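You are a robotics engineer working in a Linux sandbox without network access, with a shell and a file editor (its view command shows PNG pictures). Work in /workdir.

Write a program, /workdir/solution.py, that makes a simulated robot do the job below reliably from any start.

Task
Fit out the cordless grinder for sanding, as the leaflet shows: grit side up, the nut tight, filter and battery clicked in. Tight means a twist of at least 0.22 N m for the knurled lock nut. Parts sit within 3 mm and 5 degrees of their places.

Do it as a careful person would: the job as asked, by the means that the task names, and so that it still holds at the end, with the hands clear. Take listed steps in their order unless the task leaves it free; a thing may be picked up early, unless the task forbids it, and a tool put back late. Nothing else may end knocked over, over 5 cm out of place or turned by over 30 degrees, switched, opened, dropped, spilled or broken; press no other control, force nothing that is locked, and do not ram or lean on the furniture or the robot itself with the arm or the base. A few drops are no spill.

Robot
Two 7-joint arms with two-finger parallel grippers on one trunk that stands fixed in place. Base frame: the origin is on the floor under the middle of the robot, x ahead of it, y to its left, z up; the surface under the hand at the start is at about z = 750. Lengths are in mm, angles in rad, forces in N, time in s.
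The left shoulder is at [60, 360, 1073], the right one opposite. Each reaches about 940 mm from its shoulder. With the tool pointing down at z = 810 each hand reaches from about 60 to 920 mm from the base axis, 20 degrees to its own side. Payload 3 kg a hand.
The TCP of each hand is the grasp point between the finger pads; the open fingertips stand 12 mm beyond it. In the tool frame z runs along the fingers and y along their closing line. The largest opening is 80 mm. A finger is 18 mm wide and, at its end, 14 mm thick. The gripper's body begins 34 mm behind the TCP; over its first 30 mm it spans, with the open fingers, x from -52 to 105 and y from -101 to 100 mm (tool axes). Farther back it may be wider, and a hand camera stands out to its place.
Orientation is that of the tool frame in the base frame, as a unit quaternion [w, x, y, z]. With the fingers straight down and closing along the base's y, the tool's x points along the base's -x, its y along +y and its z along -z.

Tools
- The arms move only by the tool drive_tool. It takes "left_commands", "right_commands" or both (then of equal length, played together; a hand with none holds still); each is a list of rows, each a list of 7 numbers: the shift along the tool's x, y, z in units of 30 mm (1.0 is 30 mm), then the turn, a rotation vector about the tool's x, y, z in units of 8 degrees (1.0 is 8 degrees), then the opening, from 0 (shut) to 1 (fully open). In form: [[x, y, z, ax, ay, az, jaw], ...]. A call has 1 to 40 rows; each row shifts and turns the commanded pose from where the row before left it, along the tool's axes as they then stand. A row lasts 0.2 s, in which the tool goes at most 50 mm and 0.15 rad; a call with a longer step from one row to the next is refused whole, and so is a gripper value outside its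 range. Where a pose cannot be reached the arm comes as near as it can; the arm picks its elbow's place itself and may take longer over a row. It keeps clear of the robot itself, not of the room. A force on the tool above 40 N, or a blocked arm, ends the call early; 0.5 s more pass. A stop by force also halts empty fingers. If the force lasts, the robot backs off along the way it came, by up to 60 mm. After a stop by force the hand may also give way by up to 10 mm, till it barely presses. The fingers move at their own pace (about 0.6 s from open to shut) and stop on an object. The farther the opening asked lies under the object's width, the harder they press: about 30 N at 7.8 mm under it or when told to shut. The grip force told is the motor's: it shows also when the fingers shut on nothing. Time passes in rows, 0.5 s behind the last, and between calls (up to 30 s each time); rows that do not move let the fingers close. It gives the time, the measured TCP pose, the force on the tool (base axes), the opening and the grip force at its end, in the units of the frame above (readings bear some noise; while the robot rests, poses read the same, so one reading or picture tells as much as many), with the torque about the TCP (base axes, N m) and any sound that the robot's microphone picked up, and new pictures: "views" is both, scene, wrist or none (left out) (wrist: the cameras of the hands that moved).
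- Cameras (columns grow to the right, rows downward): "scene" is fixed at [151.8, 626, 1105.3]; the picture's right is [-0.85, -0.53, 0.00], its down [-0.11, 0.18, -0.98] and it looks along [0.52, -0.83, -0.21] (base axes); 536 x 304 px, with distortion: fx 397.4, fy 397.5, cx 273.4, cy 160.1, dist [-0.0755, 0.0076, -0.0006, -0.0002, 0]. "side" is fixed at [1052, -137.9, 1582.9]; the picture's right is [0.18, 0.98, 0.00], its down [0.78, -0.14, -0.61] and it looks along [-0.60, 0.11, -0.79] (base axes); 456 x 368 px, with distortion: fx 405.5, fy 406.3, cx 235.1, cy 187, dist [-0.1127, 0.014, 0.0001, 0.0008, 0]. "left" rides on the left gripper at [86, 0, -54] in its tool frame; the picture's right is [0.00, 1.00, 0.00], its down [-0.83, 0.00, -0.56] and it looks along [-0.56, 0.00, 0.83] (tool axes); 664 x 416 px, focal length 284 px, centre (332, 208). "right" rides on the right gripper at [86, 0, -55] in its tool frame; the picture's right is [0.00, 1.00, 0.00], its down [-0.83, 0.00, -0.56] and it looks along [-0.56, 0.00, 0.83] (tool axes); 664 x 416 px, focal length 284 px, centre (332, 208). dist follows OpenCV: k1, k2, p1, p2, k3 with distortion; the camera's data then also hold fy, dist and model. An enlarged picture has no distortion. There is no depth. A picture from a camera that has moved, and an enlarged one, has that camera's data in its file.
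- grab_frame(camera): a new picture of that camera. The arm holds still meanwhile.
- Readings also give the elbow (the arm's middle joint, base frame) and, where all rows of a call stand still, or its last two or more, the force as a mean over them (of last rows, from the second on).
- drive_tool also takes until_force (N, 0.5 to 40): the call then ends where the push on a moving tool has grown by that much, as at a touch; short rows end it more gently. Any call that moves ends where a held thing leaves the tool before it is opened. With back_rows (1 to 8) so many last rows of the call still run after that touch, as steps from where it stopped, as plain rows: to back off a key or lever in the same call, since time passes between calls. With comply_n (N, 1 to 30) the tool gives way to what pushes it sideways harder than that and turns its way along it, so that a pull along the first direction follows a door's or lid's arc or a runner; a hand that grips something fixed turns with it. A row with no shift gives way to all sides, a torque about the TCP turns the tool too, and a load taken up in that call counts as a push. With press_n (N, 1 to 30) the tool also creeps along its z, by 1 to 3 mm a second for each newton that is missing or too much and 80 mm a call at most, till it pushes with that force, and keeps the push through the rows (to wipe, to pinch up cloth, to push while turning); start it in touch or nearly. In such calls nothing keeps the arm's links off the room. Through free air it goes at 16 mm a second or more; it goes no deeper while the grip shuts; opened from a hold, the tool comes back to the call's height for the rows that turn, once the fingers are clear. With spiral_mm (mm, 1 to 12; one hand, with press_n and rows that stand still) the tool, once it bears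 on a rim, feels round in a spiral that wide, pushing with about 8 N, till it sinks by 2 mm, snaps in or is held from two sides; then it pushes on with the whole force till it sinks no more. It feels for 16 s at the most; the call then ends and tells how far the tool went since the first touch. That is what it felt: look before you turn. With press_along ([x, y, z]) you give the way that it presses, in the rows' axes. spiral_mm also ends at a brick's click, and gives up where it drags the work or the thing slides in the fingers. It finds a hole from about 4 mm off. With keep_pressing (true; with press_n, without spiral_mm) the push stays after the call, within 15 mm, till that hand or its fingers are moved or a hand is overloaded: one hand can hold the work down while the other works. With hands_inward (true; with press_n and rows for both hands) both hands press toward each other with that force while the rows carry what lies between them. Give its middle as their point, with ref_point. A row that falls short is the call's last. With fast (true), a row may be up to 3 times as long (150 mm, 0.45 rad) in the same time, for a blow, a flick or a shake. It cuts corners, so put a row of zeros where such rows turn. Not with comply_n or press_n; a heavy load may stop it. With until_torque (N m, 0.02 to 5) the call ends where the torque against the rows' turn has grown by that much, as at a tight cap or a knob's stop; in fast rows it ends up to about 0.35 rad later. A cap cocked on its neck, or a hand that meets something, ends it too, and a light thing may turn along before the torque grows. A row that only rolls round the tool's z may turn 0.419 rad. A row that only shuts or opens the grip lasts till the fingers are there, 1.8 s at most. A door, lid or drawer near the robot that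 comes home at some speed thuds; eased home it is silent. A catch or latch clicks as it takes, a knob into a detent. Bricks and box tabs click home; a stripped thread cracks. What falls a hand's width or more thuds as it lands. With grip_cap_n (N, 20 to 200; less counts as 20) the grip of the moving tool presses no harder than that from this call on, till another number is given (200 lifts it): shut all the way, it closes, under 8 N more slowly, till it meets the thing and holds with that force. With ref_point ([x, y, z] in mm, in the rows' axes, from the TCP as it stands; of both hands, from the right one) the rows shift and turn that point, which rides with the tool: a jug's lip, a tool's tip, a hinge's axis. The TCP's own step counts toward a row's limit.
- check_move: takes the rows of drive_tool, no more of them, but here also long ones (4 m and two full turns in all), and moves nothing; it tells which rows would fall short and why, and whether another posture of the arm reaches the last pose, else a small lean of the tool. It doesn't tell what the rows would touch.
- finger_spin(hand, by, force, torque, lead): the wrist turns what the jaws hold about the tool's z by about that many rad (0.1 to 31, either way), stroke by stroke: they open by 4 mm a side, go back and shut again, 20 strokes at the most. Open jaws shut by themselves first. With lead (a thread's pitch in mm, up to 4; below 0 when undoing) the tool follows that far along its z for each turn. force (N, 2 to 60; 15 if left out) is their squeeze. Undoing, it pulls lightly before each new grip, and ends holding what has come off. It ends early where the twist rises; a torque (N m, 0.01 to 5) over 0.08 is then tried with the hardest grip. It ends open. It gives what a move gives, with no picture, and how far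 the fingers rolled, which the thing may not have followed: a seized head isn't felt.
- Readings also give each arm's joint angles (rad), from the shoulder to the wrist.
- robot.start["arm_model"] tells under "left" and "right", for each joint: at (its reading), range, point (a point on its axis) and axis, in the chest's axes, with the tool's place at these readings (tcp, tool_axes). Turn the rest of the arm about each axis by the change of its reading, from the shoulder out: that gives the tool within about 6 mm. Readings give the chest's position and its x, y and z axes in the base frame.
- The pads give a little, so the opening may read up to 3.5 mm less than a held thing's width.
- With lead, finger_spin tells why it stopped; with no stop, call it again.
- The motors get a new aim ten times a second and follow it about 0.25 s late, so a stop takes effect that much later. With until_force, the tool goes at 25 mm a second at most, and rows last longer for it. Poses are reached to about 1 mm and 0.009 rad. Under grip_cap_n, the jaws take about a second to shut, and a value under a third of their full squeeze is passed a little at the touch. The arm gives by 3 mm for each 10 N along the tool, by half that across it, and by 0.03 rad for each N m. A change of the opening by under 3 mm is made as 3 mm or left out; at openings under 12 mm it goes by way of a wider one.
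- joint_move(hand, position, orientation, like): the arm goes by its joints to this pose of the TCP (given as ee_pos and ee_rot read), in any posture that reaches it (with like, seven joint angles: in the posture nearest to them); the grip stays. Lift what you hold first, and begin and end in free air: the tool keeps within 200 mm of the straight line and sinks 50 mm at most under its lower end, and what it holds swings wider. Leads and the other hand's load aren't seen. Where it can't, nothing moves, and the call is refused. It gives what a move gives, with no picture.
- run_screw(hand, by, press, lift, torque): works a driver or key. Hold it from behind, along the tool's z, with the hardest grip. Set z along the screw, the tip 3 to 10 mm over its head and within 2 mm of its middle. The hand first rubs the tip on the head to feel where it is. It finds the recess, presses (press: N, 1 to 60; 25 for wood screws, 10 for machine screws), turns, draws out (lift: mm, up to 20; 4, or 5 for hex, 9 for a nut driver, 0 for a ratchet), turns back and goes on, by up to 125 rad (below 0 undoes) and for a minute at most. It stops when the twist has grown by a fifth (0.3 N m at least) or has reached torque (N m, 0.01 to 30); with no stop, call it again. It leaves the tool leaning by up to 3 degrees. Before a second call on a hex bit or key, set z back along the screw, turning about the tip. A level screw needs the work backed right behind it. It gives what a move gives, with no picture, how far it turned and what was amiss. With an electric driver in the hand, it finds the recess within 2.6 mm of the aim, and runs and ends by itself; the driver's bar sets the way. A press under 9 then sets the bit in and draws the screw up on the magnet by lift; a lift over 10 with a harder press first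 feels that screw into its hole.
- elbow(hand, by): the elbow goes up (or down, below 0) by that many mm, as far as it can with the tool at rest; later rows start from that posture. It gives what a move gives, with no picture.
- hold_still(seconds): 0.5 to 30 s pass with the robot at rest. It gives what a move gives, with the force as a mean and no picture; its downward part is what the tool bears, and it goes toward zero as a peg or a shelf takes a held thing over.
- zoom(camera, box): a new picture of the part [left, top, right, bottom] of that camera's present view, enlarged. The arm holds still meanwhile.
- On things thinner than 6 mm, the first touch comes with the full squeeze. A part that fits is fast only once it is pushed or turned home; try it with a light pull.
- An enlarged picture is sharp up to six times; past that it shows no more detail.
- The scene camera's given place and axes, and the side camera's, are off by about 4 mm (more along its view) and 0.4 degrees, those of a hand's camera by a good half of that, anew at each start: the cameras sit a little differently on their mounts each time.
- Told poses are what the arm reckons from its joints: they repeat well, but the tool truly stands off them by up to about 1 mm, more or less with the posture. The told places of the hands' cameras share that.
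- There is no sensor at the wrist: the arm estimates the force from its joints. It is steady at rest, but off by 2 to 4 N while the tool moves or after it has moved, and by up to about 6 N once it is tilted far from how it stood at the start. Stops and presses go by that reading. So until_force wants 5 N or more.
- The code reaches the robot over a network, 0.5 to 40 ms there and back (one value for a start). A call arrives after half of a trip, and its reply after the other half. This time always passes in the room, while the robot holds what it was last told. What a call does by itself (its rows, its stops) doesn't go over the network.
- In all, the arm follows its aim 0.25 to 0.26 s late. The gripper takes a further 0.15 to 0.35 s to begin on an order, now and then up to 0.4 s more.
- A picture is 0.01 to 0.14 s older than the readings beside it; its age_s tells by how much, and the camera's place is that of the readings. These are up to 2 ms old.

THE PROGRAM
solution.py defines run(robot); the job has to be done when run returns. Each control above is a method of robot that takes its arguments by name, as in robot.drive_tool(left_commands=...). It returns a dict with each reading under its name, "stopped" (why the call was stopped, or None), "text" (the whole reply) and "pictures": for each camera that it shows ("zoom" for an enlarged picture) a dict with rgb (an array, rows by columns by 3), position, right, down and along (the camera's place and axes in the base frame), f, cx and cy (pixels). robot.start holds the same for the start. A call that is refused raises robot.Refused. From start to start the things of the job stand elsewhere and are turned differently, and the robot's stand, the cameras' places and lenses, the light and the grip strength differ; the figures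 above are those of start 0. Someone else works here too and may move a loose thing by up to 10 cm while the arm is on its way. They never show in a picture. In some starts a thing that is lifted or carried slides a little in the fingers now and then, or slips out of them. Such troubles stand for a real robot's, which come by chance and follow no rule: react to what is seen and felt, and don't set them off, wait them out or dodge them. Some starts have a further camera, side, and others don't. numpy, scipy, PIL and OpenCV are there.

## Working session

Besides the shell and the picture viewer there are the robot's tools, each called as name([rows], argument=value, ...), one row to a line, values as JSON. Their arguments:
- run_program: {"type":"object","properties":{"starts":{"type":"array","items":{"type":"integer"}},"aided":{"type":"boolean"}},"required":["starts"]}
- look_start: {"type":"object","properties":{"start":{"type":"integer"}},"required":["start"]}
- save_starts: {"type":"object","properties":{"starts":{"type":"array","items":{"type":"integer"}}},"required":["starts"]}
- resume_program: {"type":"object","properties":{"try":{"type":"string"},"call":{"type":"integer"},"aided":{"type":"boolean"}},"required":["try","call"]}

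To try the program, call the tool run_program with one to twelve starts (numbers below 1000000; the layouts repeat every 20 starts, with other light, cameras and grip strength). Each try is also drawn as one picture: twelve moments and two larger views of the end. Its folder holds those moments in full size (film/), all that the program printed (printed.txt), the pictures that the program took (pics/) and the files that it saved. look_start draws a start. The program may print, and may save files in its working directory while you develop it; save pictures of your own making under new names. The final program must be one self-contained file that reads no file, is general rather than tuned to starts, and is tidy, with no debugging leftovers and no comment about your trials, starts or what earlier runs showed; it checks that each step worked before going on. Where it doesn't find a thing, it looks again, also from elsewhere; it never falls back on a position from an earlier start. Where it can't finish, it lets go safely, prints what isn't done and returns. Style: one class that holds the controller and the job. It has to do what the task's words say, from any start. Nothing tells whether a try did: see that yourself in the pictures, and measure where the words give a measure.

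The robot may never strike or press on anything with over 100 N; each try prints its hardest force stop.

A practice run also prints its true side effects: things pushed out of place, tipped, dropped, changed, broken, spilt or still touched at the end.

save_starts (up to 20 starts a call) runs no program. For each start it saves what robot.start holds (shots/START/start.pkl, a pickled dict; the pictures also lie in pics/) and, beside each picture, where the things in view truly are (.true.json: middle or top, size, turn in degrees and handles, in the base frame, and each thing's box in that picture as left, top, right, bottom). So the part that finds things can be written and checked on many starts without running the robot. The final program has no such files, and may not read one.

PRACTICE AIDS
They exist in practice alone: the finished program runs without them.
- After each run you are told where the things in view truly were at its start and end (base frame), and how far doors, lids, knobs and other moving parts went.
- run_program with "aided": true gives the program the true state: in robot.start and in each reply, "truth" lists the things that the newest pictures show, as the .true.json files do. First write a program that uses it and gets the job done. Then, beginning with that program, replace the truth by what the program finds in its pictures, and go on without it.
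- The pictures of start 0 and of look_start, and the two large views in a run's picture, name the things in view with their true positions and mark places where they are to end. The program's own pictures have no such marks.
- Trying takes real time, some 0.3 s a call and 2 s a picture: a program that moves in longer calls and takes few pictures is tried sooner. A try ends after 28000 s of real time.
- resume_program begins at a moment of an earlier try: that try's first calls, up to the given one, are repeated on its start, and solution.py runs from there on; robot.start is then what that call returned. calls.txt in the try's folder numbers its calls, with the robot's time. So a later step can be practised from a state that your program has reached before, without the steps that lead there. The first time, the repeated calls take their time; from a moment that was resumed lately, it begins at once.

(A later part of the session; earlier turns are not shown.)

```bash
cd /workdir && cat src/e_job.py | sed -n 520,965p
```

```text
        self.line_up(target, 8)
        self.drive(self.carrying(target, -1), step=2, until_force=7)
        self.release()

    def plan_move(self, part, shunned=None):
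        """A plan to put a part down where there is room about it, upright if possible, or None.

        A ring that stands on its edge may be taken from either face.
        """
        place = self.places[part.name]
        for face in EITHER_FACE if not part.period and place[2, 2] < 0.3 else FLAT:
            self.places[part.name] = place @ face
            plan = self.choose_grip(part, self.spare_places(part, place @ face, shunned), fitting=False)
            if plan:
                return plan
        self.places[part.name] = place
        return None

    def move_aside(self, part, shunned=None):
        plan = self.approach(part, lambda part: self.plan_move(part, shunned))
        if plan:
            self.take(part, plan)
            self.set_down(plan.target)
        return bool(plan)

    def plan_drag(self, part):
        """A way to slide a part under the shut fingertips: into the open, or a flat one to the board's edge."""
        place = self.places[part.name]
        if apply(place, part.skin)[:, 2].min() > -5:
            floor, goals = BOARD, np.array(EDGE_PLACES if part.by_rim else SPARE_PLACES)
        elif part.by_rim:
            return None
        else:
            floor, goals = BENCH_TOP, np.array(BENCH_PLACES)
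        start, top = np.r_[apply(place, part.middle)[:2], goals[0, 2]], relief(np.eye(4), [(part, place)])
        points = [start] + [start + 32 * turn(Z, a)[:3, 0] for a in range(0, 360, 60) if part.by_rim]
        touches = []
        for hand, point, yaw, tilt in itertools.product(SIDES, points, range(0, 360, 20), (0, -25, -45)):
            tool = frame(point) @ grips(0 * Z, [yaw], [tilt], 0)[0].pose
            tips = apply(tool, FINGER_SKIN)
            tool = frame((top(tips) - tips[:, 2]).max() * Z) @ tool
            grip = Record(pose=inverse(place) @ frame(8 * Z) @ tool, width=-SPARE)
            cost = self.awkwardness(hand, self.kit @ tool, grip, part) - tilt / 20 + 3 * (point is not start)
            touches += [Record(hand=hand, grip=grip, tool=tool, cost=cost)] * int(cost < np.inf)
        radius = np.linalg.norm((apply(place, part.skin) - start)[:, :2], axis=1).max() + 3
        others = [(thing, inverse(self.kit) @ pose) for thing, pose in self.obstacles(but=part)]
        ends = drag_ends(start, radius, goals, floor, others)
        for end, plan in itertools.product(ends, sorted(touches, key=lambda touch: touch.cost)[:60]):
            way = self.kit @ subdivide([plan.tool, frame(end - start) @ plan.tool], 15, 1)[::-1]
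            if all(strain(plan.hand, tool) < 6 and self.finger_room(tool, 0, part, 6) > 2
                   and self.body_room(plan.hand, tool, part) > 4 for tool in way):
                return Record(shift=end - start, opening=0, **vars(plan))
        return None

    def drag(self, part):
        """Slide a part to where it is easier to grip; tell whether there was a way to."""
        plan = self.approach(part, self.plan_drag)
        if plan:
            if not self.nudge(-18 * Z, until_force=6)["stopped"]:
                raise RuntimeError(f"the fingers do not feel the {part.name}")
            self.drive(frame(self.kit[:3, :3] @ plan.shift) @ self.tool, step=4, until_force=14,
                       press_n=8, press_along=(-self.tool[2, :3]).tolist())
            self.places[part.name] = frame(plan.shift) @ self.places[part.name]
            self.go(frame(15 * Z) @ self.tool, step=5)
            self.back_off()
            self.find(part)
        return bool(plan)

    def blocks(self, other, part):
        """Whether a part could be gripped if the other one were gone."""
        place = self.places.pop(other.name)
        plan = self.plan_rim(part) if part.by_rim else self.plan_move(part)
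        self.places[other.name] = place
        return bool(plan)

    def make_room(self, part):
        """Do one thing toward getting a good grip on a part: move it, move a neighbour, or slide it."""
        spot, neighbours = self.places[part.name][:3, 3], self.neighbours(part, NEIGHBOURLY)
        if not (self.move_aside(part)
                or any(self.blocks(other, part) and self.move_aside(other, spot) for other in neighbours)
                or self.drag(part) or any(self.move_aside(other, spot) for other in neighbours)):
            raise RuntimeError(f"there is no room to grip the {part.name}")

    def fetch(self, part):
        """Take a part in a grip that serves for fitting it, and give the seat to go to."""
        planner, take = (self.plan_rim, self.take_by_rim) if part.by_rim else (self.plan_fitting, self.take)
        for _ in range(6):
            plan = self.approach(part, planner)
            if plan:
                take(part, plan)
                return plan.target
            self.make_room(part)
        raise RuntimeError(f"no grip serves for fitting the {part.name}")

    def off_post(self, part, hand, side, flip):
        """The flattest way to tip a part up on its post from one side: grips with open fingers, then shut ones.

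        The thin disc binds on the post's pin if it is pushed, so the fingers draw back a little as they rise.
        """
        place, path = self.kit @ self.levelled(part) @ side, []
        for lift in range(0, 21, 5):
            for slope in range(40, 73, 4):
                grip = rim_grip(part, lift, slope, 3)
                grip.pose[0, 3] -= lift / 10 * (part is DISC)
                tool = place @ grip.pose @ flip
                if strain(hand, tool) < np.inf and self.body_room(hand, tool) > 6:
                    path.append(grip)
                    break
            else:
                return None
        return Record(path=path, off=[rim_grip(part, lift, slope) for lift in np.linspace(24, slope, 5)],
                      depth=RIM_DEPTH, merit=-slope / 4 - self.effort(hand, tool))

    def off_rest(self, part, hand, side, flip):
        """The deepest and straightest way to take a part that leans or juts out, and to raise it about its far edge."""
        place = self.kit @ self.places[part.name] @ side
        for depth, slope in sorted(itertools.product((13, 10, 7, 5), range(0, 73, 8)), key=lambda p: p[1] - 6 * p[0]):
            grip = rim_grip(part, 0, slope, 2, depth)
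            tool = place @ grip.pose @ flip
            if strain(hand, tool) < np.inf and self.finger_room(tool, grip.width + 6) > 1:
                off = [rim_grip(part, lift, slope, 0, depth, RIM_RADIUS) for lift in np.linspace(0, slope, 7)[1:]]
                way = [tool, tool @ frame(-STAND_OFF * Z), *(place @ step.pose @ flip for step in off[1::2])]
                if all(strain(hand, pose) < np.inf and self.body_room(hand, pose, part) > 5
                       and self.finger_room(pose, grip.width + 6, part) > 1 for pose in way):
                    return Record(path=[grip], off=off, depth=depth, merit=depth - slope / 6 - self.effort(hand, tool))
        return None

    def plan_rim(self, part):
        """The easiest hand and sides from which to take a flat part by its rim and bring it to its seat, or None."""
        plans, over = [], 0 if self.places[part.name][2, 2] > 0 else 180
        face = about((part.underside + part.thickness / 2) * Z, turn(X, over))
        for hand, roll in itertools.product(SIDES, (0, 180)):
            seats, flip = [], turn(Z, roll + over)
            for seat in (part.seat @ turn(Z, yaw) for yaw in range(25, 156, 10)):
                tool = self.kit @ frame(6 * Z) @ seat @ rim_grip(part, 0, 0).pose @ turn(Z, roll)
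                free = min(self.body_room(hand, tool, part), 9)
                if free - strain(hand, tool) > -8:
                    seats.append(Record(pose=seat, merit=free - self.effort(hand, tool)))
            for side in (turn(Z, yaw) @ face for yaw in range(-175, 180, 10) if seats):
                plan = (self.off_post if self.is_on_post(part) else self.off_rest)(part, hand, side, flip)
                if plan:
                    for grip in plan.path + plan.off:
                        grip.pose = side @ grip.pose @ flip
                    plan.merit += best(seats).merit + max(self.plan_watch(OTHER[hand]).merit, -20)
                    plans.append(Record(hand=hand, roll=roll, grip=plan.path[0], opening=plan.path[0].width + 6,
                                        target=best(seats).pose, **vars(plan)))
        return best(plans) if plans else None

    def take_by_rim(self, part, plan):
        """With one finger under a flat part's rim, close on that and lift the part."""
        place = self.kit @ self.levelled(part)
        for grip in plan.path:
            self.jaw[self.hand] = grip.width
            self.drive(*3 * [place @ grip.pose], step=3, turn_step=2)
        self.grip(0)
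        self.drive(*(place @ grip.pose for grip in plan.off), step=2)
        self.go(frame(30 * Z) @ self.tool, step=5)
        if self.opening < part.thickness / 5:
            raise self.mishap(place @ plan.grip.pose, f"the fingers did not get hold of the {part.name}")
        del self.places[part.name]
        wedged = min((rim_grip(part, 0, skew, 0, plan.depth) for skew in range(45)),
                     key=lambda grip: abs(grip.width - self.opening))
        self.held = Record(part=part, hand=self.hand, pose=inverse(wedged.pose @ turn(Z, plan.roll)),
                           width=self.opening, target=plan.target)
        self.sight_held()

    # ------------------------------------------------------------ fitting

    def height_over(self, seat):
        return (self.held_place() - seat)[2, 3]

    def lower(self, part, seat, home):
        """Lower the held part till it is at most home over its seat; where it stands on a rim, try beside that."""
        clear = part.entry + 4
        self.travel(self.carrying(seat, clear + (14 if part.period == 0 else 28)))
        self.sight_kit(self.sight_held())
        for offset in FEELERS:
            self.line_up(seat, clear)
            aimed = frame(offset) @ seat
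            self.go(self.carrying(aimed, clear - 1))
            self.drive(self.carrying(aimed, -0.5), step=1, until_force=7)
            self.sight_held()
            if self.height_over(seat) < home:
                return
            self.go(frame((clear - self.height_over(seat) + 2) * Z) @ self.tool, step=5)
        raise RuntimeError(f"the {part.name} does not go onto its seat")

    def slide_on(self, part):
        """Fit a part that lies loosely on its seat."""
        self.lower(part, self.fetch(part), 2)
        self.release()

    def fit_guard(self, part):
        """The guard overhangs its ring: drawn back against the collar, it binds there and stays level."""
        self.lower(part, self.fetch(part), 2)
        self.nudge(3 * Y, until_force=7)
        self.release()

    def prop_guard(self):
        """Raise the tipped guard's wall with the left hand's fingertips, and keep it up."""
        tipped, level = (frame(apply(pose, GUARD_BACK)) @ PROP for pose in (self.places[GUARD.name], GUARD.seat))
        self.use("left")
        self.jaw[self.hand] = 0
        self.travel(self.kit @ frame((0, 8, 40)) @ tipped)
        self.sight_kit()
        self.go(self.kit @ frame(6 * Y) @ tipped, step=10)
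        self.nudge(-9 * Y, until_force=5)
        self.nudge((level - tipped)[:3, 3] - 1.5 * Y, until_force=7)

    def level_guard(self, tilt):
        """Grip the tipped guard's ring from the front, draw it down and bind it against the collar again."""
        self.use("right")
        if tilt > 7.5:
            self.prop_guard()
        self.hand, self.jaw["right"] = "right", 58
        self.travel(self.kit @ frame(-60 * Y) @ RING_GRIP)
        self.sight_kit()
        self.go(self.kit @ frame(-12 * Y) @ RING_GRIP, step=8)
        self.drive(self.kit @ RING_GRIP, step=2, until_force=7)
        if gap(self.tool, self.kit @ RING_GRIP)[0] < 3:
            self.grip(42)
        if tilt > 7.5:
            self.hand = "left"
            self.go(self.kit @ frame(10 * Y) @ inverse(self.kit) @ self.tool, step=3)
            self.use("right")
        self.nudge((0, -0.5, -5), until_force=12)
        self.nudge(6 * Y, until_force=12)
        self.grip(58)
        self.go(self.tool @ frame(-12 * Z), self.kit @ frame(-60 * Y) @ RING_GRIP, step=6)

    def plan_watch(self, hand):
        """The easiest pose from which a hand's camera looks nearly straight down on the spindle."""
        options = []
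        for lean, yaw in itertools.product((12, 18, 24), (80, 50, 20, -10)):
            pose = aim(apply(self.kit, SPINDLE_TOP * Z), 270, lean, -yaw * SIDES[hand])
            options.append(Record(pose=pose, merit=yaw / 20 - lean / 2 - self.effort(hand, pose)))
        return best(options)

    def watch_spindle(self):
        """Let the other hand's camera look down on the spindle, if it can get there."""
        plan = self.plan_watch(self.other)
        if plan.merit > -np.inf:
            self.hand = self.other
            self.jaw[self.hand] = 80
            self.travel(plan.pose)
            self.sight_kit()
            self.sight_spindle(self.picture(apply(self.kit, SPINDLE.skin)))
            self.hand, self.watch = self.other, self.kit

    def settle(self, pose, height=0):
        """Nudge the hand till the held part stands closely over a pose."""
        for _ in range(8):
            self.go(self.carrying(pose, height), step=4, turn_step=3)
            if np.linalg.norm((self.held_place() - pose)[:2, 3]) < 0.35:
                return

    def lay_on(self, part):
        """Bring the pad or the disc down over the spindle and draw the fingers off its rim."""
        seat = self.held.target if self.held else self.fetch(part)
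        for slant in np.arange(0, 12, 0.5):
            pose = frame(RIM_RADIUS * np.sin(np.radians(slant)) * Z) @ seat @ frame(slant / 30 * X) @ turn(Y, slant)
            fingers = apply(pose @ inverse(self.held.pose), finger_skin(self.opening + 2))
            if part is PAD or fingers[np.hypot(*fingers.T[:2]) < RIM_RADIUS + 1, 2].min() > seat[2, 3]:
                break
        over = SPINDLE_TOP - pose[2, 3] + 3
        self.use(self.held.hand)
        self.travel(self.carrying(frame(-65 * seat[:3, 0]) @ pose, over + 12))
        self.watch_spindle()
        self.travel(self.carrying(pose, over + 12))
        self.sight_spindle(self.picture(apply(self.kit, SPINDLE.skin)), (1.5, 1.5, 1.5))
        for offset in FEELERS:
            aimed = frame(offset) @ pose
            for _ in range(2):
                self.sight_held()
                self.settle(aimed, over)
            for height in (max(over - 8, 0), 0 if slant else 2):
                self.drive(self.carrying(aimed, height), step=1, until_force=7)
                self.sight_held()
            if self.height_over(pose) < min(over - 5, 8):
                break
            self.go(frame((over + 4 - self.height_over(pose)) * Z) @ self.tool, step=4)
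        else:
            raise RuntimeError(f"the {part.name} does not go over the spindle")
        self.places[part.name], self.held, self.watch = seat, None, None
        self.grip(self.opening + 4)
        self.go(frame(-30 * (self.kit @ seat)[:3, 0]) @ self.tool, step=3)
        self.hand = self.other

    def spin(self, by):
        """Turn the nut on by so many rad, and tell whether it has become tight."""
        stopped = self.call("finger_spin", hand=self.hand, by=by, force=20, torque=TIGHT, lead=PITCH)["stopped"]
        self.jaw[self.hand] = self.opening
        if stopped and "rose to the torque" not in stopped:
            raise RuntimeError(stopped)
        return bool(stopped)

    def screw_on(self, part):
        """Put the nut on the spindle, unless it is there already, and make it tight.

        The hand sinks with the nut, so it is raised after each turn to keep the fingertips off the disc.
        """
        if np.linalg.norm(self.places[part.name][:2, 3]) > 3:
            self.lower(part, self.fetch(part), 9.9)
            self.nudge(-Z)
            self.places[part.name], self.held = self.held_place(), None
            self.spin(2 * np.pi)
        else:
            self.use("right")
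            self.jaw[self.hand] = 50
            self.travel(self.kit @ frame((NUT_GRIP_Z + STAND_OFF) * Z) @ DOWN)
        centre = apply(self.kit, [*self.places[part.name][:2, 3], NUT_GRIP_Z])
        for _ in range(12):
            self.go(frame(centre, fingers_down(self.tool)[:3, :3]), step=5, until_force=12)
            if self.spin(2 * np.pi):
                self.fast.append(part.name)
                return self.back_off()
        raise RuntimeError(f"the {part.name} did not become tight")

    def click_in(self, part):
        """Fit a part that has to be pressed home."""
        seat = self.fetch(part)
        self.sounds = ""
        self.lower(part, seat, 12)
        for force in (14, 22, 28, 34):
            if "snap" not in self.sounds:
                self.nudge(-24 * Z, until_force=force)
        if "snap" not in self.sounds:
            raise RuntimeError(f"the {part.name} does not click in")
        self.fast.append(part.name)
        self.release()

    # ------------------------------------------------------------ the job

    def inspect(self, part):
        """Measure a part that should be on its seat."""
        seat = part.seat
        poses = [about(GUARD_PIVOT, turn(X, -tilt)) @ seat for tilt in range(0, 15 if part is GUARD else 1, 2)]
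        for way in (None, 250, 200, 320):
            if way:
                self.look_at(seat[:3, 3], way)
            views = [self.picture(apply(self.kit @ seat, part.skin))]
            found = best_pose(part, [(self.kit @ pose, grid(3, 1)) for pose in poses], views, self.things(but=part),
                              (2, 2, 2, 3, 3, 3), 1.5)
            if found.merit > (LIKELY if way else SURE):
                self.places[part.name] = inverse(self.kit) @ found.pose
                return
        self.lost[part.name] = self.places.pop(part.name)[:3, 3]
        raise RuntimeError(f"the {part.name} is not on its seat")

    def is_fitted(self, part):
        place = self.places.get(part.name)
        if place is None or part.name in FASTENED and part.name not in self.fast:
            return False
        way = np.linalg.norm(apply(place, part.middle) - apply(part.seat, part.middle))
        return way < 6 and angle(place[:3, 2], Z) < (20 if part is GUARD else 5)

    def keep_guard_level(self):
        for _ in range(4):
            self.look_at(GUARD.seat[:3, 3], 250)
            self.inspect(GUARD)
            tilt = angle(self.places[GUARD.name][:3, 2], Z)
            if tilt < 3:
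                return
            self.level_guard(tilt)
        raise RuntimeError("the guard does not stay level")

    def let_go(self):
        """Put the held part down on a free place of the board or, failing that, on whatever is below it."""
        part, place = self.held.part, self.held_place()
        grip = Record(pose=inverse(self.held.pose), width=self.opening)
        targets = [Record(pose=pose, cost=cost + gap(place, pose)[1] / 120
                          + self.awkwardness(self.hand, self.carrying(pose, 3), grip, part))
                   for pose, cost in self.spare_places(part, place)]
        for target in sorted(targets, key=lambda target: target.cost)[:3]:
            if self.held and target.cost < np.inf:
                self.attempt(self.set_down, target.pose)
        if self.held:
            self.drive(frame((BENCH_Z + 15 - self.tool[2, 3]) * Z) @ self.tool, step=4, until_force=7)
            self.release()

    def recover(self, keep):
        """Get the hands clear after a failed step, and put down what is held unless it is to be kept."""
        self.watch = None
        for self.hand in self.other, self.hand:
            if not self.loaded and self.finger_room(self.tool, self.opening) < 20:
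                self.attempt(self.back_off)
        if self.held:
            self.hand = self.held.hand
            if not (self.attempt(self.sight_held) and keep) and self.held:
                self.let_go()

    def install(self, part, step):
        """Fit a part by a step, and check it; after a failure, find the part again and start over."""
        for attempt in range(ATTEMPTS):
            try:
                if attempt:
                    self.recover(keep=part.by_rim)
                if not self.held and (attempt or part.name in self.lost):
                    self.find(part)
                if not self.is_fitted(part):
                    step(part)
                self.inspect(part)
                if self.is_fitted(part):
                    return
                raise RuntimeError("it does not sit rightly")
            except RuntimeError as trouble:
                print(f"Fitting the {part.name}: {trouble}.")
        raise RuntimeError(f"the {part.name} could not be fitted")

    def attempt(self, action, *arguments):
        """Run an action whose failure does not end the job, and tell whether it worked."""
        try:
            action(*arguments)
        except RuntimeError as trouble:
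            print(f"Trouble: {trouble}.")
            return False
        return True

    def run(self):
        steps = (self.fit_guard, self.slide_on, self.lay_on, self.lay_on, self.screw_on, self.click_in, self.click_in)
        level = False
        if self.attempt(self.set_up):
            self.attempt(self.survey)
            for part, step in zip(PARTS, steps):
                if not self.attempt(self.install, part, step):
                    self.attempt(self.recover, False)
                    break
                self.fitted.append(part.name)
                if part is GUARD or NUT.name in self.fitted:
                    level = self.attempt(self.keep_guard_level)
                if part.by_rim:
                    self.attempt(self.park, self.hand)
            for hand in self.hand, self.other:
                self.attempt(self.park, hand)
        undone = [part.name for part in PARTS if part.name not in self.fitted or part is GUARD and not level]
        print("Not in place: " + ", ".join(undone) + "." if undone else "The grinder is fitted out.")


def run(robot):
    GrinderJob(robot).run()
```

```bash
cd /workdir && cat src/a_geom.py src/b_models.py
```

```text
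"""Fit out a cordless grinder for sanding: guard, flange, pad, disc, nut, filter, battery.

Things are small solid models.  Their edges are fitted to the pictures of the hand
cameras to find them, and their volumes are used to plan grips that touch nothing else.
Poses are 4 x 4 matrices; lengths are in mm and angles in degrees.
"""
import functools
import itertools
from types import SimpleNamespace as Record

import cv2
import numpy as np
from scipy.spatial.transform import Rotation

# ---------------------------------------------------------------- poses

X, Y, Z = np.eye(3)


def unit(v):
    return v / np.maximum(np.linalg.norm(v, axis=-1, keepdims=True), 1e-9)


def frame(origin=(0, 0, 0), axes=np.eye(3)):
    pose = np.eye(4)
    pose[:3, :3], pose[:3, 3] = axes, origin
    return pose


def turn(axis, degrees):
    return frame(axes=Rotation.from_rotvec(np.radians(degrees) * np.asarray(axis)).as_matrix())


def inverse(pose):
    return frame(-pose[:3, 3] @ pose[:3, :3], pose[:3, :3].T)


def apply(pose, points):
    return np.asarray(points, float) @ pose[:3, :3].T + pose[:3, 3]


def about(point, motion):
    """The motion with its turn taken about the point."""
    return frame(point) @ motion @ frame(-np.asarray(point, float))


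def rotvec(pose):
    return Rotation.from_matrix(pose[:3, :3]).as_rotvec(degrees=True)


def angle(a, b):
    return float(np.degrees(np.arccos(np.clip(unit(a) @ unit(b), -1, 1))))


def swing(a, b):
    """The shortest turn that takes direction a to direction b."""
    return turn(unit(np.cross(a, b) + 1e-8 * np.cross(a, (1, 2, 3))), angle(a, b))


def gap(a, b):
    """Distance and angle between two poses."""
    return np.linalg.norm(a[:3, 3] - b[:3, 3]), np.linalg.norm(rotvec(inverse(a) @ b))


def blend(a, b, share):
    return frame(share * (b[:3, 3] - a[:3, 3])) @ a @ turn(rotvec(inverse(a) @ b), share)


def subdivide(poses, step, turn_step):
    """The poses after the first, with more in between where a step would be too long."""
    path = []
    for a, b in zip(poses, poses[1:]):
        way, sweep = gap(a, b)
        count = max(1, int(np.ceil(max(way / step, sweep / turn_step))))
        path += [blend(a, b, (i + 1) / count) for i in range(count)]
    return path


# ---------------------------------------------------------------- solids

def box(x, y, z, bevel=0.0, drawn=True):
    """A box; a single number stands for a span to both sides.  Only drawn solids have edges."""
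    spans = np.array([(-s, s) if np.isscalar(s) else s for s in (x, y, z)], float)
    half = (spans[:, 1] - spans[:, 0]) / 2
    return Record(centre=spans.mean(1), half=half, radii=None, bevel=bevel, drawn=drawn)


def ring(radii, z, at=(0, 0), arc=180, bevel=0.0, drawn=True):
    """An upright cylinder or tube that spans arc degrees to both sides of +y."""
    inner, outer = (-radii, radii) if np.isscalar(radii) else radii
    return Record(centre=np.array([*at, np.mean(z)]), radii=(inner, outer), arc=np.radians(arc),
                  half=np.array([outer, outer, (z[1] - z[0]) / 2]), bevel=bevel, drawn=drawn)


def mirrored(solid, axis=0):
    twin = Record(**vars(solid))
    twin.centre = solid.centre * np.where(np.arange(3) == axis, -1, 1)
    return [solid, twin]


def distance(solid, points):
    """Signed distance of points from a solid."""
    x, y, z = (points[..., i] - solid.centre[i] for i in range(3))
    if solid.radii is None:
        a, b = np.abs(x) - solid.half[0], np.abs(y) - solid.half[1]
    else:
        radius = np.hypot(x, y)
        a, b = np.maximum(solid.radii[0] - radius, radius - solid.radii[1]), -99.0
        if solid.arc < 3.1:
            b = radius * np.sin(np.clip(np.abs(np.arctan2(x, y)) - solid.arc, -1.57, 1.57))
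    a, b, c = a + solid.bevel, b + solid.bevel, np.abs(z) - solid.half[2] + solid.bevel
    outside = np.sqrt(np.maximum(a, 0) ** 2 + np.maximum(b, 0) ** 2 + np.maximum(c, 0) ** 2)
    return outside + np.minimum(np.maximum(np.maximum(a, b), c), 0) - solid.bevel


def hidden(solids, eye, points):
    """Which points the solids hide from the eye."""
    length = np.linalg.norm(eye - points, axis=1)
    rays = (eye - points) / length[:, None] + 1e-9
    result = np.zeros(len(points), bool)
    for solid in solids:
        offset = points - solid.centre
        nearest = offset - np.minimum((offset * rays).sum(1), 0)[:, None] * rays
        pick = np.flatnonzero(~result & ((nearest ** 2).sum(1) < solid.half @ solid.half))
        if not len(pick):
            continue
        o, d = offset[pick], rays[pick]
        axes = (0, 1, 2) if solid.radii is None else (2,)
        cuts = [(side * solid.half[i] - o[:, i]) / d[:, i] for i in axes for side in (-1, 1)]
        for radius in solid.radii or ():
            a, b = (d[:, :2] ** 2).sum(1), (o[:, :2] * d[:, :2]).sum(1)
            root = np.sqrt(np.maximum(b * b - a * ((o[:, :2] ** 2).sum(1) - radius ** 2), 0))
            cuts += [(-b - root) / a, (-b + root) / a]
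        cuts = np.sort(np.clip(cuts, 0, length[pick]), axis=0)
        between = points[pick] + (cuts[1:] + cuts[:-1])[..., None] / 2 * d
        result[pick] = (distance(solid, between) < -0.25).any(0)
    return result


def spread(low, high, spacing):
    """Evenly spaced values inside a span."""
    count = max(1, int(round((high - low) / spacing)))
    return low + (np.arange(count) + 0.5) * (high - low) / count


def edge_samples(solid, spacing):
    """Rows of: a point on an edge, the normals of the two faces there, the edge's radius."""
    rows, half = [], solid.half
    if solid.radii is None:
        for i, s, t in itertools.product(range(3), (-1, 1), (-1, 1)):
            along, one, two = np.roll(np.eye(3), -i, axis=0) * [[1], [s], [t]]
            reach = half[i] - solid.bevel
            if reach > 1:
                rows += [(a * along + half * (one + two), one, two)
                         for a in spread(-reach, reach, max(spacing, reach / 25))]
    else:
        for radius, side in zip(solid.radii, (-1, 1)):
            for a in spread(-solid.arc, solid.arc, min(spacing / radius, 0.4)) if radius > 0 else ():
                out = np.array([np.sin(a), np.cos(a), 0])
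                rows += [(radius * out + s * half[2] * Z, side * out, s * Z) for s in (-1, 1)]
        for end in (-1, 1) if solid.arc < 3.1 else ():
            out = np.array([end * np.sin(solid.arc), np.cos(solid.arc), 0])
            face = end * np.cross(out, Z)
            for radius, s in zip(solid.radii, (-1, 1)):
                rows += [(radius * out + z * Z, face, s * out) for z in spread(-half[2], half[2], spacing / 3)]
                rows += [(r * out + s * half[2] * Z, face, s * Z) for r in spread(*solid.radii, spacing / 2)]
    return np.array([[*(solid.centre + p), *one, *two, solid.bevel] for p, one, two in rows])


def surface_samples(solid, spacing):
    """Points all over a solid's surface."""
    def steps(low, high, size):
        return np.linspace(low, high, int(np.ceil((high - low) / size)) + 1)
    if solid.radii is None:
        grid = np.stack(np.meshgrid(*[steps(-h, h, spacing) for h in solid.half]), -1).reshape(-1, 3)
        grid = grid[(np.abs(grid) > solid.half - 1e-6).any(1)]
        core = np.clip(grid, solid.bevel - solid.half, solid.half - solid.bevel)
        return solid.centre + core + solid.bevel * unit(grid - core)
    points = solid.centre + np.array([
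        (r * np.sin(a), r * np.cos(a), z) for r in steps(max(solid.radii[0], 1), solid.radii[1], spacing)
        for a in steps(-solid.arc, solid.arc, spacing / r) for z in steps(-solid.half[2], solid.half[2], spacing)])
    return points[distance(solid, points) > -0.01]


def shape(solids, spacing=2.5, rough=0.5, by_rim=False, grips=(), twins=(), **traits):
    """A thing made of solids, whose true edges lie within rough of the model's."""
    drawn = [solid for solid in solids if solid.drawn]
    skin = np.vstack([surface_samples(s, max(6.0, s.half.max() / 10)) for s in solids])
    barrels = [[*(s.centre + z * Z), side * s.radii[1]] for s in drawn if s.radii and s.arc > 3.1 for side in (-1, 1)
               for z in spread(s.bevel - s.half[2], s.half[2] - s.bevel, min(spacing, 2))]
    return Record(solids=solids, skin=skin, middle=(skin.min(0) + skin.max(0)) / 2, rough=rough, by_rim=by_rim,
                  grips=grips, twins=twins, edges=np.vstack([edge_samples(s, spacing) for s in drawn]),
                  barrels=np.reshape(barrels, (-1, 4)), **traits)


def outline(edges, eye):
    """For the edges that face the eye: point, outward normal across the view, whether on the rim."""
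    point, one, two, bevel = edges[:, :3], edges[:, 3:6], edges[:, 6:9], edges[:, 9:]
    sight = unit(eye - point)
    first, second = (one * sight).sum(1) > 0, (two * sight).sum(1) > 0
    across, rim = np.cross(np.cross(one, two), sight), first ^ second
    keep = (rim | (first & (bevel[:, 0] < 3))) & (np.linalg.norm(across, axis=1) > 0.3)
    across = unit(across) * np.where((across * (one + two)).sum(1) < 0, -1, 1)[:, None]
    point = point + bevel * (np.where(rim[:, None], across, unit(one + two)) - one - two)
    return point[keep], across[keep], rim[keep]


def barrel_outline(barrels, eye):
    """The same for the sides of upright cylinders, from rows of a point on the axis and a signed radius."""
    sight, radius = (eye - barrels[:, :3]) * (1, 1, 0), np.abs(barrels[:, 3:])
    toward = np.minimum(radius / (np.linalg.norm(sight, axis=1, keepdims=True) + 1e-9), 1)
    across = toward * unit(sight) + np.sign(barrels[:, 3:]) * np.sqrt(1 - toward ** 2) * np.cross(Z, unit(sight))
    point = barrels[:, :3] + radius * across
    keep = (toward[:, 0] < 1) & (np.abs(unit(eye - point)[:, 2]) < 0.9)
    return point[keep], across[keep], keep[keep]


# ---------------------------------------------------------------- the things of the job

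def tint(hue, saturation, value=(0.08, 9)):
    """A test for pixels of a colour, on white-balanced HSV."""
    def test(hsv):
        h, s, v = np.moveaxis(hsv, -1, 0)
        return (((h - hue[0]) % 360 <= hue[1] - hue[0]) & (s >= saturation[0]) & (s <= saturation[1])
                & (v >= value[0]) & (v <= value[1]))
    return test


def grey(value):
    green, plain = tint((75, 175), (0.065, 1), (0.2, 9)), tint((0, 360), (0, 0.33), value)
    return lambda hsv: plain(hsv) & ~green(hsv)


# The kit's frame: on the board's top under the spindle, y along the grinder to its battery, z up.
BENCH_Z = 750
BOARD = box((-130, 360), (-205, 395), (-18, 0), 0.5)
DISC_POST, PAD_POST = np.array([110, 45, 36]), np.array([110, 180, 28])
SPINDLE_TOP, POST_RADIUS, RIM_RADIUS = 119, 12.9, 49.9
RIM_DEPTH = 13  # how far the fingers reach over the rim of the pad and of the disc
SPINDLE = shape([ring(4.1, (112, SPINDLE_TOP)), ring(4.8, (80, 116), bevel=0.5)], spacing=0.8, rough=0.3)
KIT = shape([
    BOARD, *SPINDLE.solids, ring(20, (70, 84), bevel=2.5), ring(29, (66, 71.7), bevel=1),
    box(3.5, (-25, -19), (70, 82), 0.7),                                             # key
    ring(31, (12, 66), bevel=5, drawn=False), box(27, (0, 56), (14, 69), 9, drawn=False),
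    box(27.9, (38, 200), (14, 70), 9), box(7.1, (81, 119), (69, 70.3)),              # body, label
    box((-33, -27), (80, 108), (34, 52), drawn=False),                               # switch
    box(17.7, (123, 127), (68, 72.7), 1.5), box(17.7, (173, 177), (68, 72.7), 1.5),  # filter's ribs
    box(29, (189.8, 200.2), (11, 72), 2), box(28.9, (198, 250), (10, 16), 1),        # battery's seat
    *mirrored(box((15.6, 26), (199, 207), (16, 68), 0.8)),
    *mirrored(box((29.6, 44), (-4, 29.6), (0, 44), 0.5)),                            # cradle
    *mirrored(box((29.6, 44), (175, 199), (0, 44), 0.5)),
    box(20, (-46, -32.8), (0, 52), 0.5), box(24, (250.8, 262), (0, 15), 0.5),
    ring(POST_RADIUS, (0, 36), DISC_POST[:2]), ring(4, (36, 43), DISC_POST[:2], drawn=False),
    ring(POST_RADIUS, (0, 28), PAD_POST[:2]), ring(4, (28, 36), PAD_POST[:2], drawn=False),
    box((83, 127), (340, 360), (0, 7.5), 0.5),                                       # guard's rest
], spacing=4)
PURPLE = tint((262, 345), (0.11, 1), (0.15, 9))
PURPLE_MIDDLE = np.array([0, 110, 60])
LEAFLET = shape([box((0, 120), 210, (0, 328))], spacing=50)
LEAFLET_POSE = frame((163, 95, 2)) @ turn(Y, 35)

# Edges of a finger as its hand's camera sees them; y counts from the face of the pad.
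FINGER_EDGES = np.array([
    [(8.75, 9.6, -4.5), (8.75, 9.6, 8.5)], [(8.75, 14.55, -4.5), (8.75, 14.55, 8.5)],
    [(8.2, 0.5, 10.45), (8.2, 13.5, 10.45)], [(-8.75, 0.5, -5.3), (-8.75, 7.5, -5.3)],
    [(8, 8.45, -5.3), (-8, 8.45, -5.3)], [(8.75, 16.3, -6), (8.75, 25, -19)],
    [(-8.75, 0, -4.8), (-8.75, 0, 1)]])


def finger_solids(opening, margin=0.0):
    """The two fingers in the tool frame."""
    side = opening / 2
    return [*mirrored(box(8.8 + margin, (side - margin, side + 14.6 + margin), (-5.5 - margin, 12 + margin)), 1),
            *mirrored(box(10 + margin, (side + 8, side + 21 + margin), (-15, -5)), 1),
            *mirrored(box(10.5 + margin, (side + 12, side + 26.5 + margin), (-36, -14)), 1)]


# The rest of the hand: body, wrist, counterweight, camera and its bracket.
HAND = Record(solids=[
    box(21, 101, (-95, -34), 5), box(28, 99, (-160, -85), 8), ring(34, (-112, -80)), ring(46, (-190, -108)),
    box((-52, -21), 17, (-83, -46)), box((68, 105), 15, (-84, -46), 8), box((21, 70), 7, (-98, -64))])
HAND_SKIN = np.vstack([surface_samples(solid, 6 if solid.centre[2] > -70 else 14) for solid in HAND.solids])
FINGER_SKIN = np.vstack([surface_samples(solid, 5) for solid in finger_solids(0.01)])
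CAMERA = frame((86, 0, -54.5), np.column_stack([Y, (-0.827, 0, -0.562), (-0.562, 0, 0.827)]))
DOWN, LEVEL = turn(Y, 180), frame(axes=np.column_stack([Y, Z, X]))
TIP, HEEL = 12.3, -5.3  # where a finger's pad ends and begins along the tool's z


def finger_skin(opening):
    return FINGER_SKIN + np.sign(FINGER_SKIN) * Y * opening / 2


def grips(point, yaws, tilts, width, cost=0.0, fitting_tilt=45):
    """Grips in a part's frame whose fingertips reach down to a point, tilted about the closing line.

    Those tilted by more than fitting_tilt only serve to set the part down for another grip.
    """
    found = []
    for yaw, tilt in itertools.product(yaws, tilts):
        share = np.clip(tilt / 45, -1, 1)
        rise = 8.8 * (1 - abs(share)) * abs(np.sin(np.radians(tilt)))
        pose = frame(point + rise * Z) @ turn(Z, yaw) @ DOWN @ turn(Y, tilt) @ frame((8.8 * share, 0, -TIP))
        found.append(Record(pose=pose, width=width, cost=cost + abs(tilt) / 10, fits=abs(tilt) <= fitting_tilt))
    return found


def girdle(points, yaws, width, reaches=(8,)):
    """Grips from all round a closing line, for turning a part over; the fingertips reach so far beyond a point."""
    return [Record(pose=frame(point) @ turn(Z, yaw) @ turn(Y, a) @ frame((reach - TIP) * Z), width=width, fits=False,
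                   cost=8 if reach > 0 else 40)
            for point, yaw, a, reach in itertools.product(points, yaws, ALL_ROUND, reaches)]


def pinches(width):
    """Grips on the faces of a ring that stands on its edge."""
    return [Record(pose=turn(Z, a) @ turn(X, side) @ frame(-TIP * Z), width=width, fits=False, cost=8)
            for a in ALL_ROUND for side in (-90, 90)]


def rim_grip(part, lift, slope, play=0.0, depth=RIM_DEPTH, pivot=POST_RADIUS):
    """A grip that reaches by depth over the -x rim of a flat round part, in the frame in which that rested.

    The lower finger has tipped the part by lift about a pivot beyond its middle, the fingers
    point down by slope, and the upper one stands off the part by play.
    """
    skew = np.radians(slope - lift)
    width = depth * np.tan(skew) + (part.thickness + play) / np.cos(skew)
    rim = apply(about(pivot * X, turn(Y, lift)), (-RIM_RADIUS, 0, part.underside))
    return Record(pose=frame(rim) @ turn(Y, slope) @ LEVEL @ frame((0, width / 2, depth - TIP)), width=width)


# rests: how a part lies on a flat top; leans: how it may tip over an edge;
# period: the turn about its z after which it looks the same (0 for round parts);
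# twins: turns after which it looks nearly the same;
# seat: its place in the kit's frame; entry: how far above that it first meets the grinder.
FLAT, EITHER_FACE, ANY_LEAN = [np.eye(4)], [np.eye(4), turn(X, 180)], range(10, 81, 10)
ANY_FACE = [turn(X, a) for a in (0, 90, 180, 270)] + [turn(Y, 90), turn(Y, -90)]
ON_EDGE = [turn(Z, a) @ turn(X, 90) for a in range(0, 180, 15)]
ALL_ROUND, TILTS = range(0, 360, 15), range(-45, 46, 15)
ORANGE = tint((15, 36), (0.42, 1), (0.15, 9))
GRIT, BACKING = tint((-10, 24), (0.15, 0.8)), tint((195, 235), (0.17, 0.7))
GUARD = shape(
    [ring((20.5, 23.9), (0, 9.8), arc=166.7), ring((23.8, 54.1), (8, 9.5), arc=90),
     ring((54.1, 56), (8, 33.6), arc=90)],
    name="guard", colour=grey((0, 0.78)), rests=[turn(X, a) for a in (0, -13, -90, 180)], leans=(12, 24), period=360,
    seat=frame((0, 0, 72)), entry=12,
    grips=[grip for yaw in range(-60, 61, 20) for grip in
           grips(apply(turn(Z, yaw), (0, 55, 14)), (yaw, yaw + 180), (-20, 0, 20), 4, abs(yaw) / 40)]
    + girdle([(0, 0, 2)], (-90, 90), 48, (4,)))
GUARD_PIVOT = np.array([0, 24, 72])  # the rear edge of the seated guard's ring, about which it may tip
GUARD_BACK = np.array([0, 56, 33.6])  # the top of its wall's middle
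PROP = frame((0, 8.8, 4)) @ turn(Z, -90) @ DOWN
RING_GRIP = frame((0, -1, 86)) @ turn(X, 6) @ frame(axes=np.column_stack([Z, X, Y])) @ frame(-TIP * Z)
FLANGE = shape(
    [ring((5.2, 15), (-4.5, 4.5), bevel=0.8)], 1.5,
    name="flange", colour=tint((39, 66), (0.15, 1)), rests=FLAT, leans=ANY_LEAN, period=0,
    seat=frame((0, 0, 88.5)), entry=35, grips=grips(-3.3 * Z, ALL_ROUND, TILTS, 30, fitting_tilt=0) + pinches(9))
PAD = shape(
    [ring((5.2, RIM_RADIUS), (10, 14), bevel=0.8), ring((5.2, 15), (0, 3), bevel=0.5),
     *(ring((5.2, radius), (z, 10.5), drawn=False) for radius, z in ((22, 4), (31, 6), (40, 8)))],
    name="backing pad", colour=grey((0, 0.95)), rests=EITHER_FACE, leans=ANY_LEAN, period=0,
    seat=frame((0, 0, 93)), entry=26, by_rim=True, underside=10, thickness=4,
    twins=[about(12 * Z, turn(X, 180))])
DISC = shape(
    [ring((5.6, RIM_RADIUS), (0, 1.5))],
    name="fibre disc", colour=lambda hsv: GRIT(hsv) | BACKING(hsv), rests=FLAT, leans=ANY_LEAN, period=0,
    seat=frame((0, 0, 107)), entry=12, by_rim=True, underside=0, thickness=1.5)
NUT = shape(
    [ring((5.3, 17.4), (-6, 6), bevel=0.3)], 1.5, rough=1.1,
    name="lock nut", colour=grey((0.1, 9)), rests=FLAT, leans=ANY_LEAN, period=0,
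    seat=frame((0, 0, 114.5)), entry=10.5, grips=grips(-4.3 * Z, ALL_ROUND, TILTS, 36, fitting_tilt=0) + pinches(12))
FILTER = shape(
    [box(32, 22, (34.5, 36.5), 0.5), *mirrored(box((29.7, 32), 22, (0, 36), 0.5)), box(4, 15, (35, 49), 1.2)],
    name="filter", colour=ORANGE, rests=ANY_FACE + [turn(Y, 156), turn(Y, 204)], leans=(20,), period=180,
    seat=frame((0, 150, 38.2)), entry=32,
    grips=(grips(37.7 * Z, (-90, 90), TILTS, 8, fitting_tilt=30) + girdle([(0, 0, 22)], (-90, 90), 64)
           + girdle([(-27, 0, 31), (27, 0, 31)], (0, 180), 44)))
BATTERY = shape(
    [box(28, 21, 38, 1.5), box(15, (-27, -18), (-38, 14), 1.5), box(13, (20, 21.2), (17, 31))],
    name="battery", colour=grey((0, 0.78)), rests=ANY_FACE, leans=(11, 22), period=360,
    button=np.array([(x, 21.6, z) for x in (-9, 0, 9) for z in (21, 24, 27)]),
    seat=frame((0, 229, 54)), entry=56,
    twins=[turn(X, a) @ turn(Z, b) for a in (0, 180) for b in (0, 90, 180, 270) if a or b],
    grips=(grips(10 * Z, (-90, 90), range(-75, 76, 15), 56, fitting_tilt=0)
           + grips(15.5 * Z, (0, 180), range(-75, 76, 15), 43, 2, fitting_tilt=-1)
           + girdle([-18 * Z, 0 * Z, 18 * Z], (-90, 90), 56, (8, -7))
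           + girdle([(0, -3, -18), (0, -3, 0)], (0, 180), 48, (8, -12))))
PARTS = [GUARD, FLANGE, PAD, DISC, NUT, FILTER, BATTERY]
FASTENED = [NUT.name, FILTER.name, BATTERY.name]


def is_small_ring(part):
    return part is FLANGE or part is NUT
```

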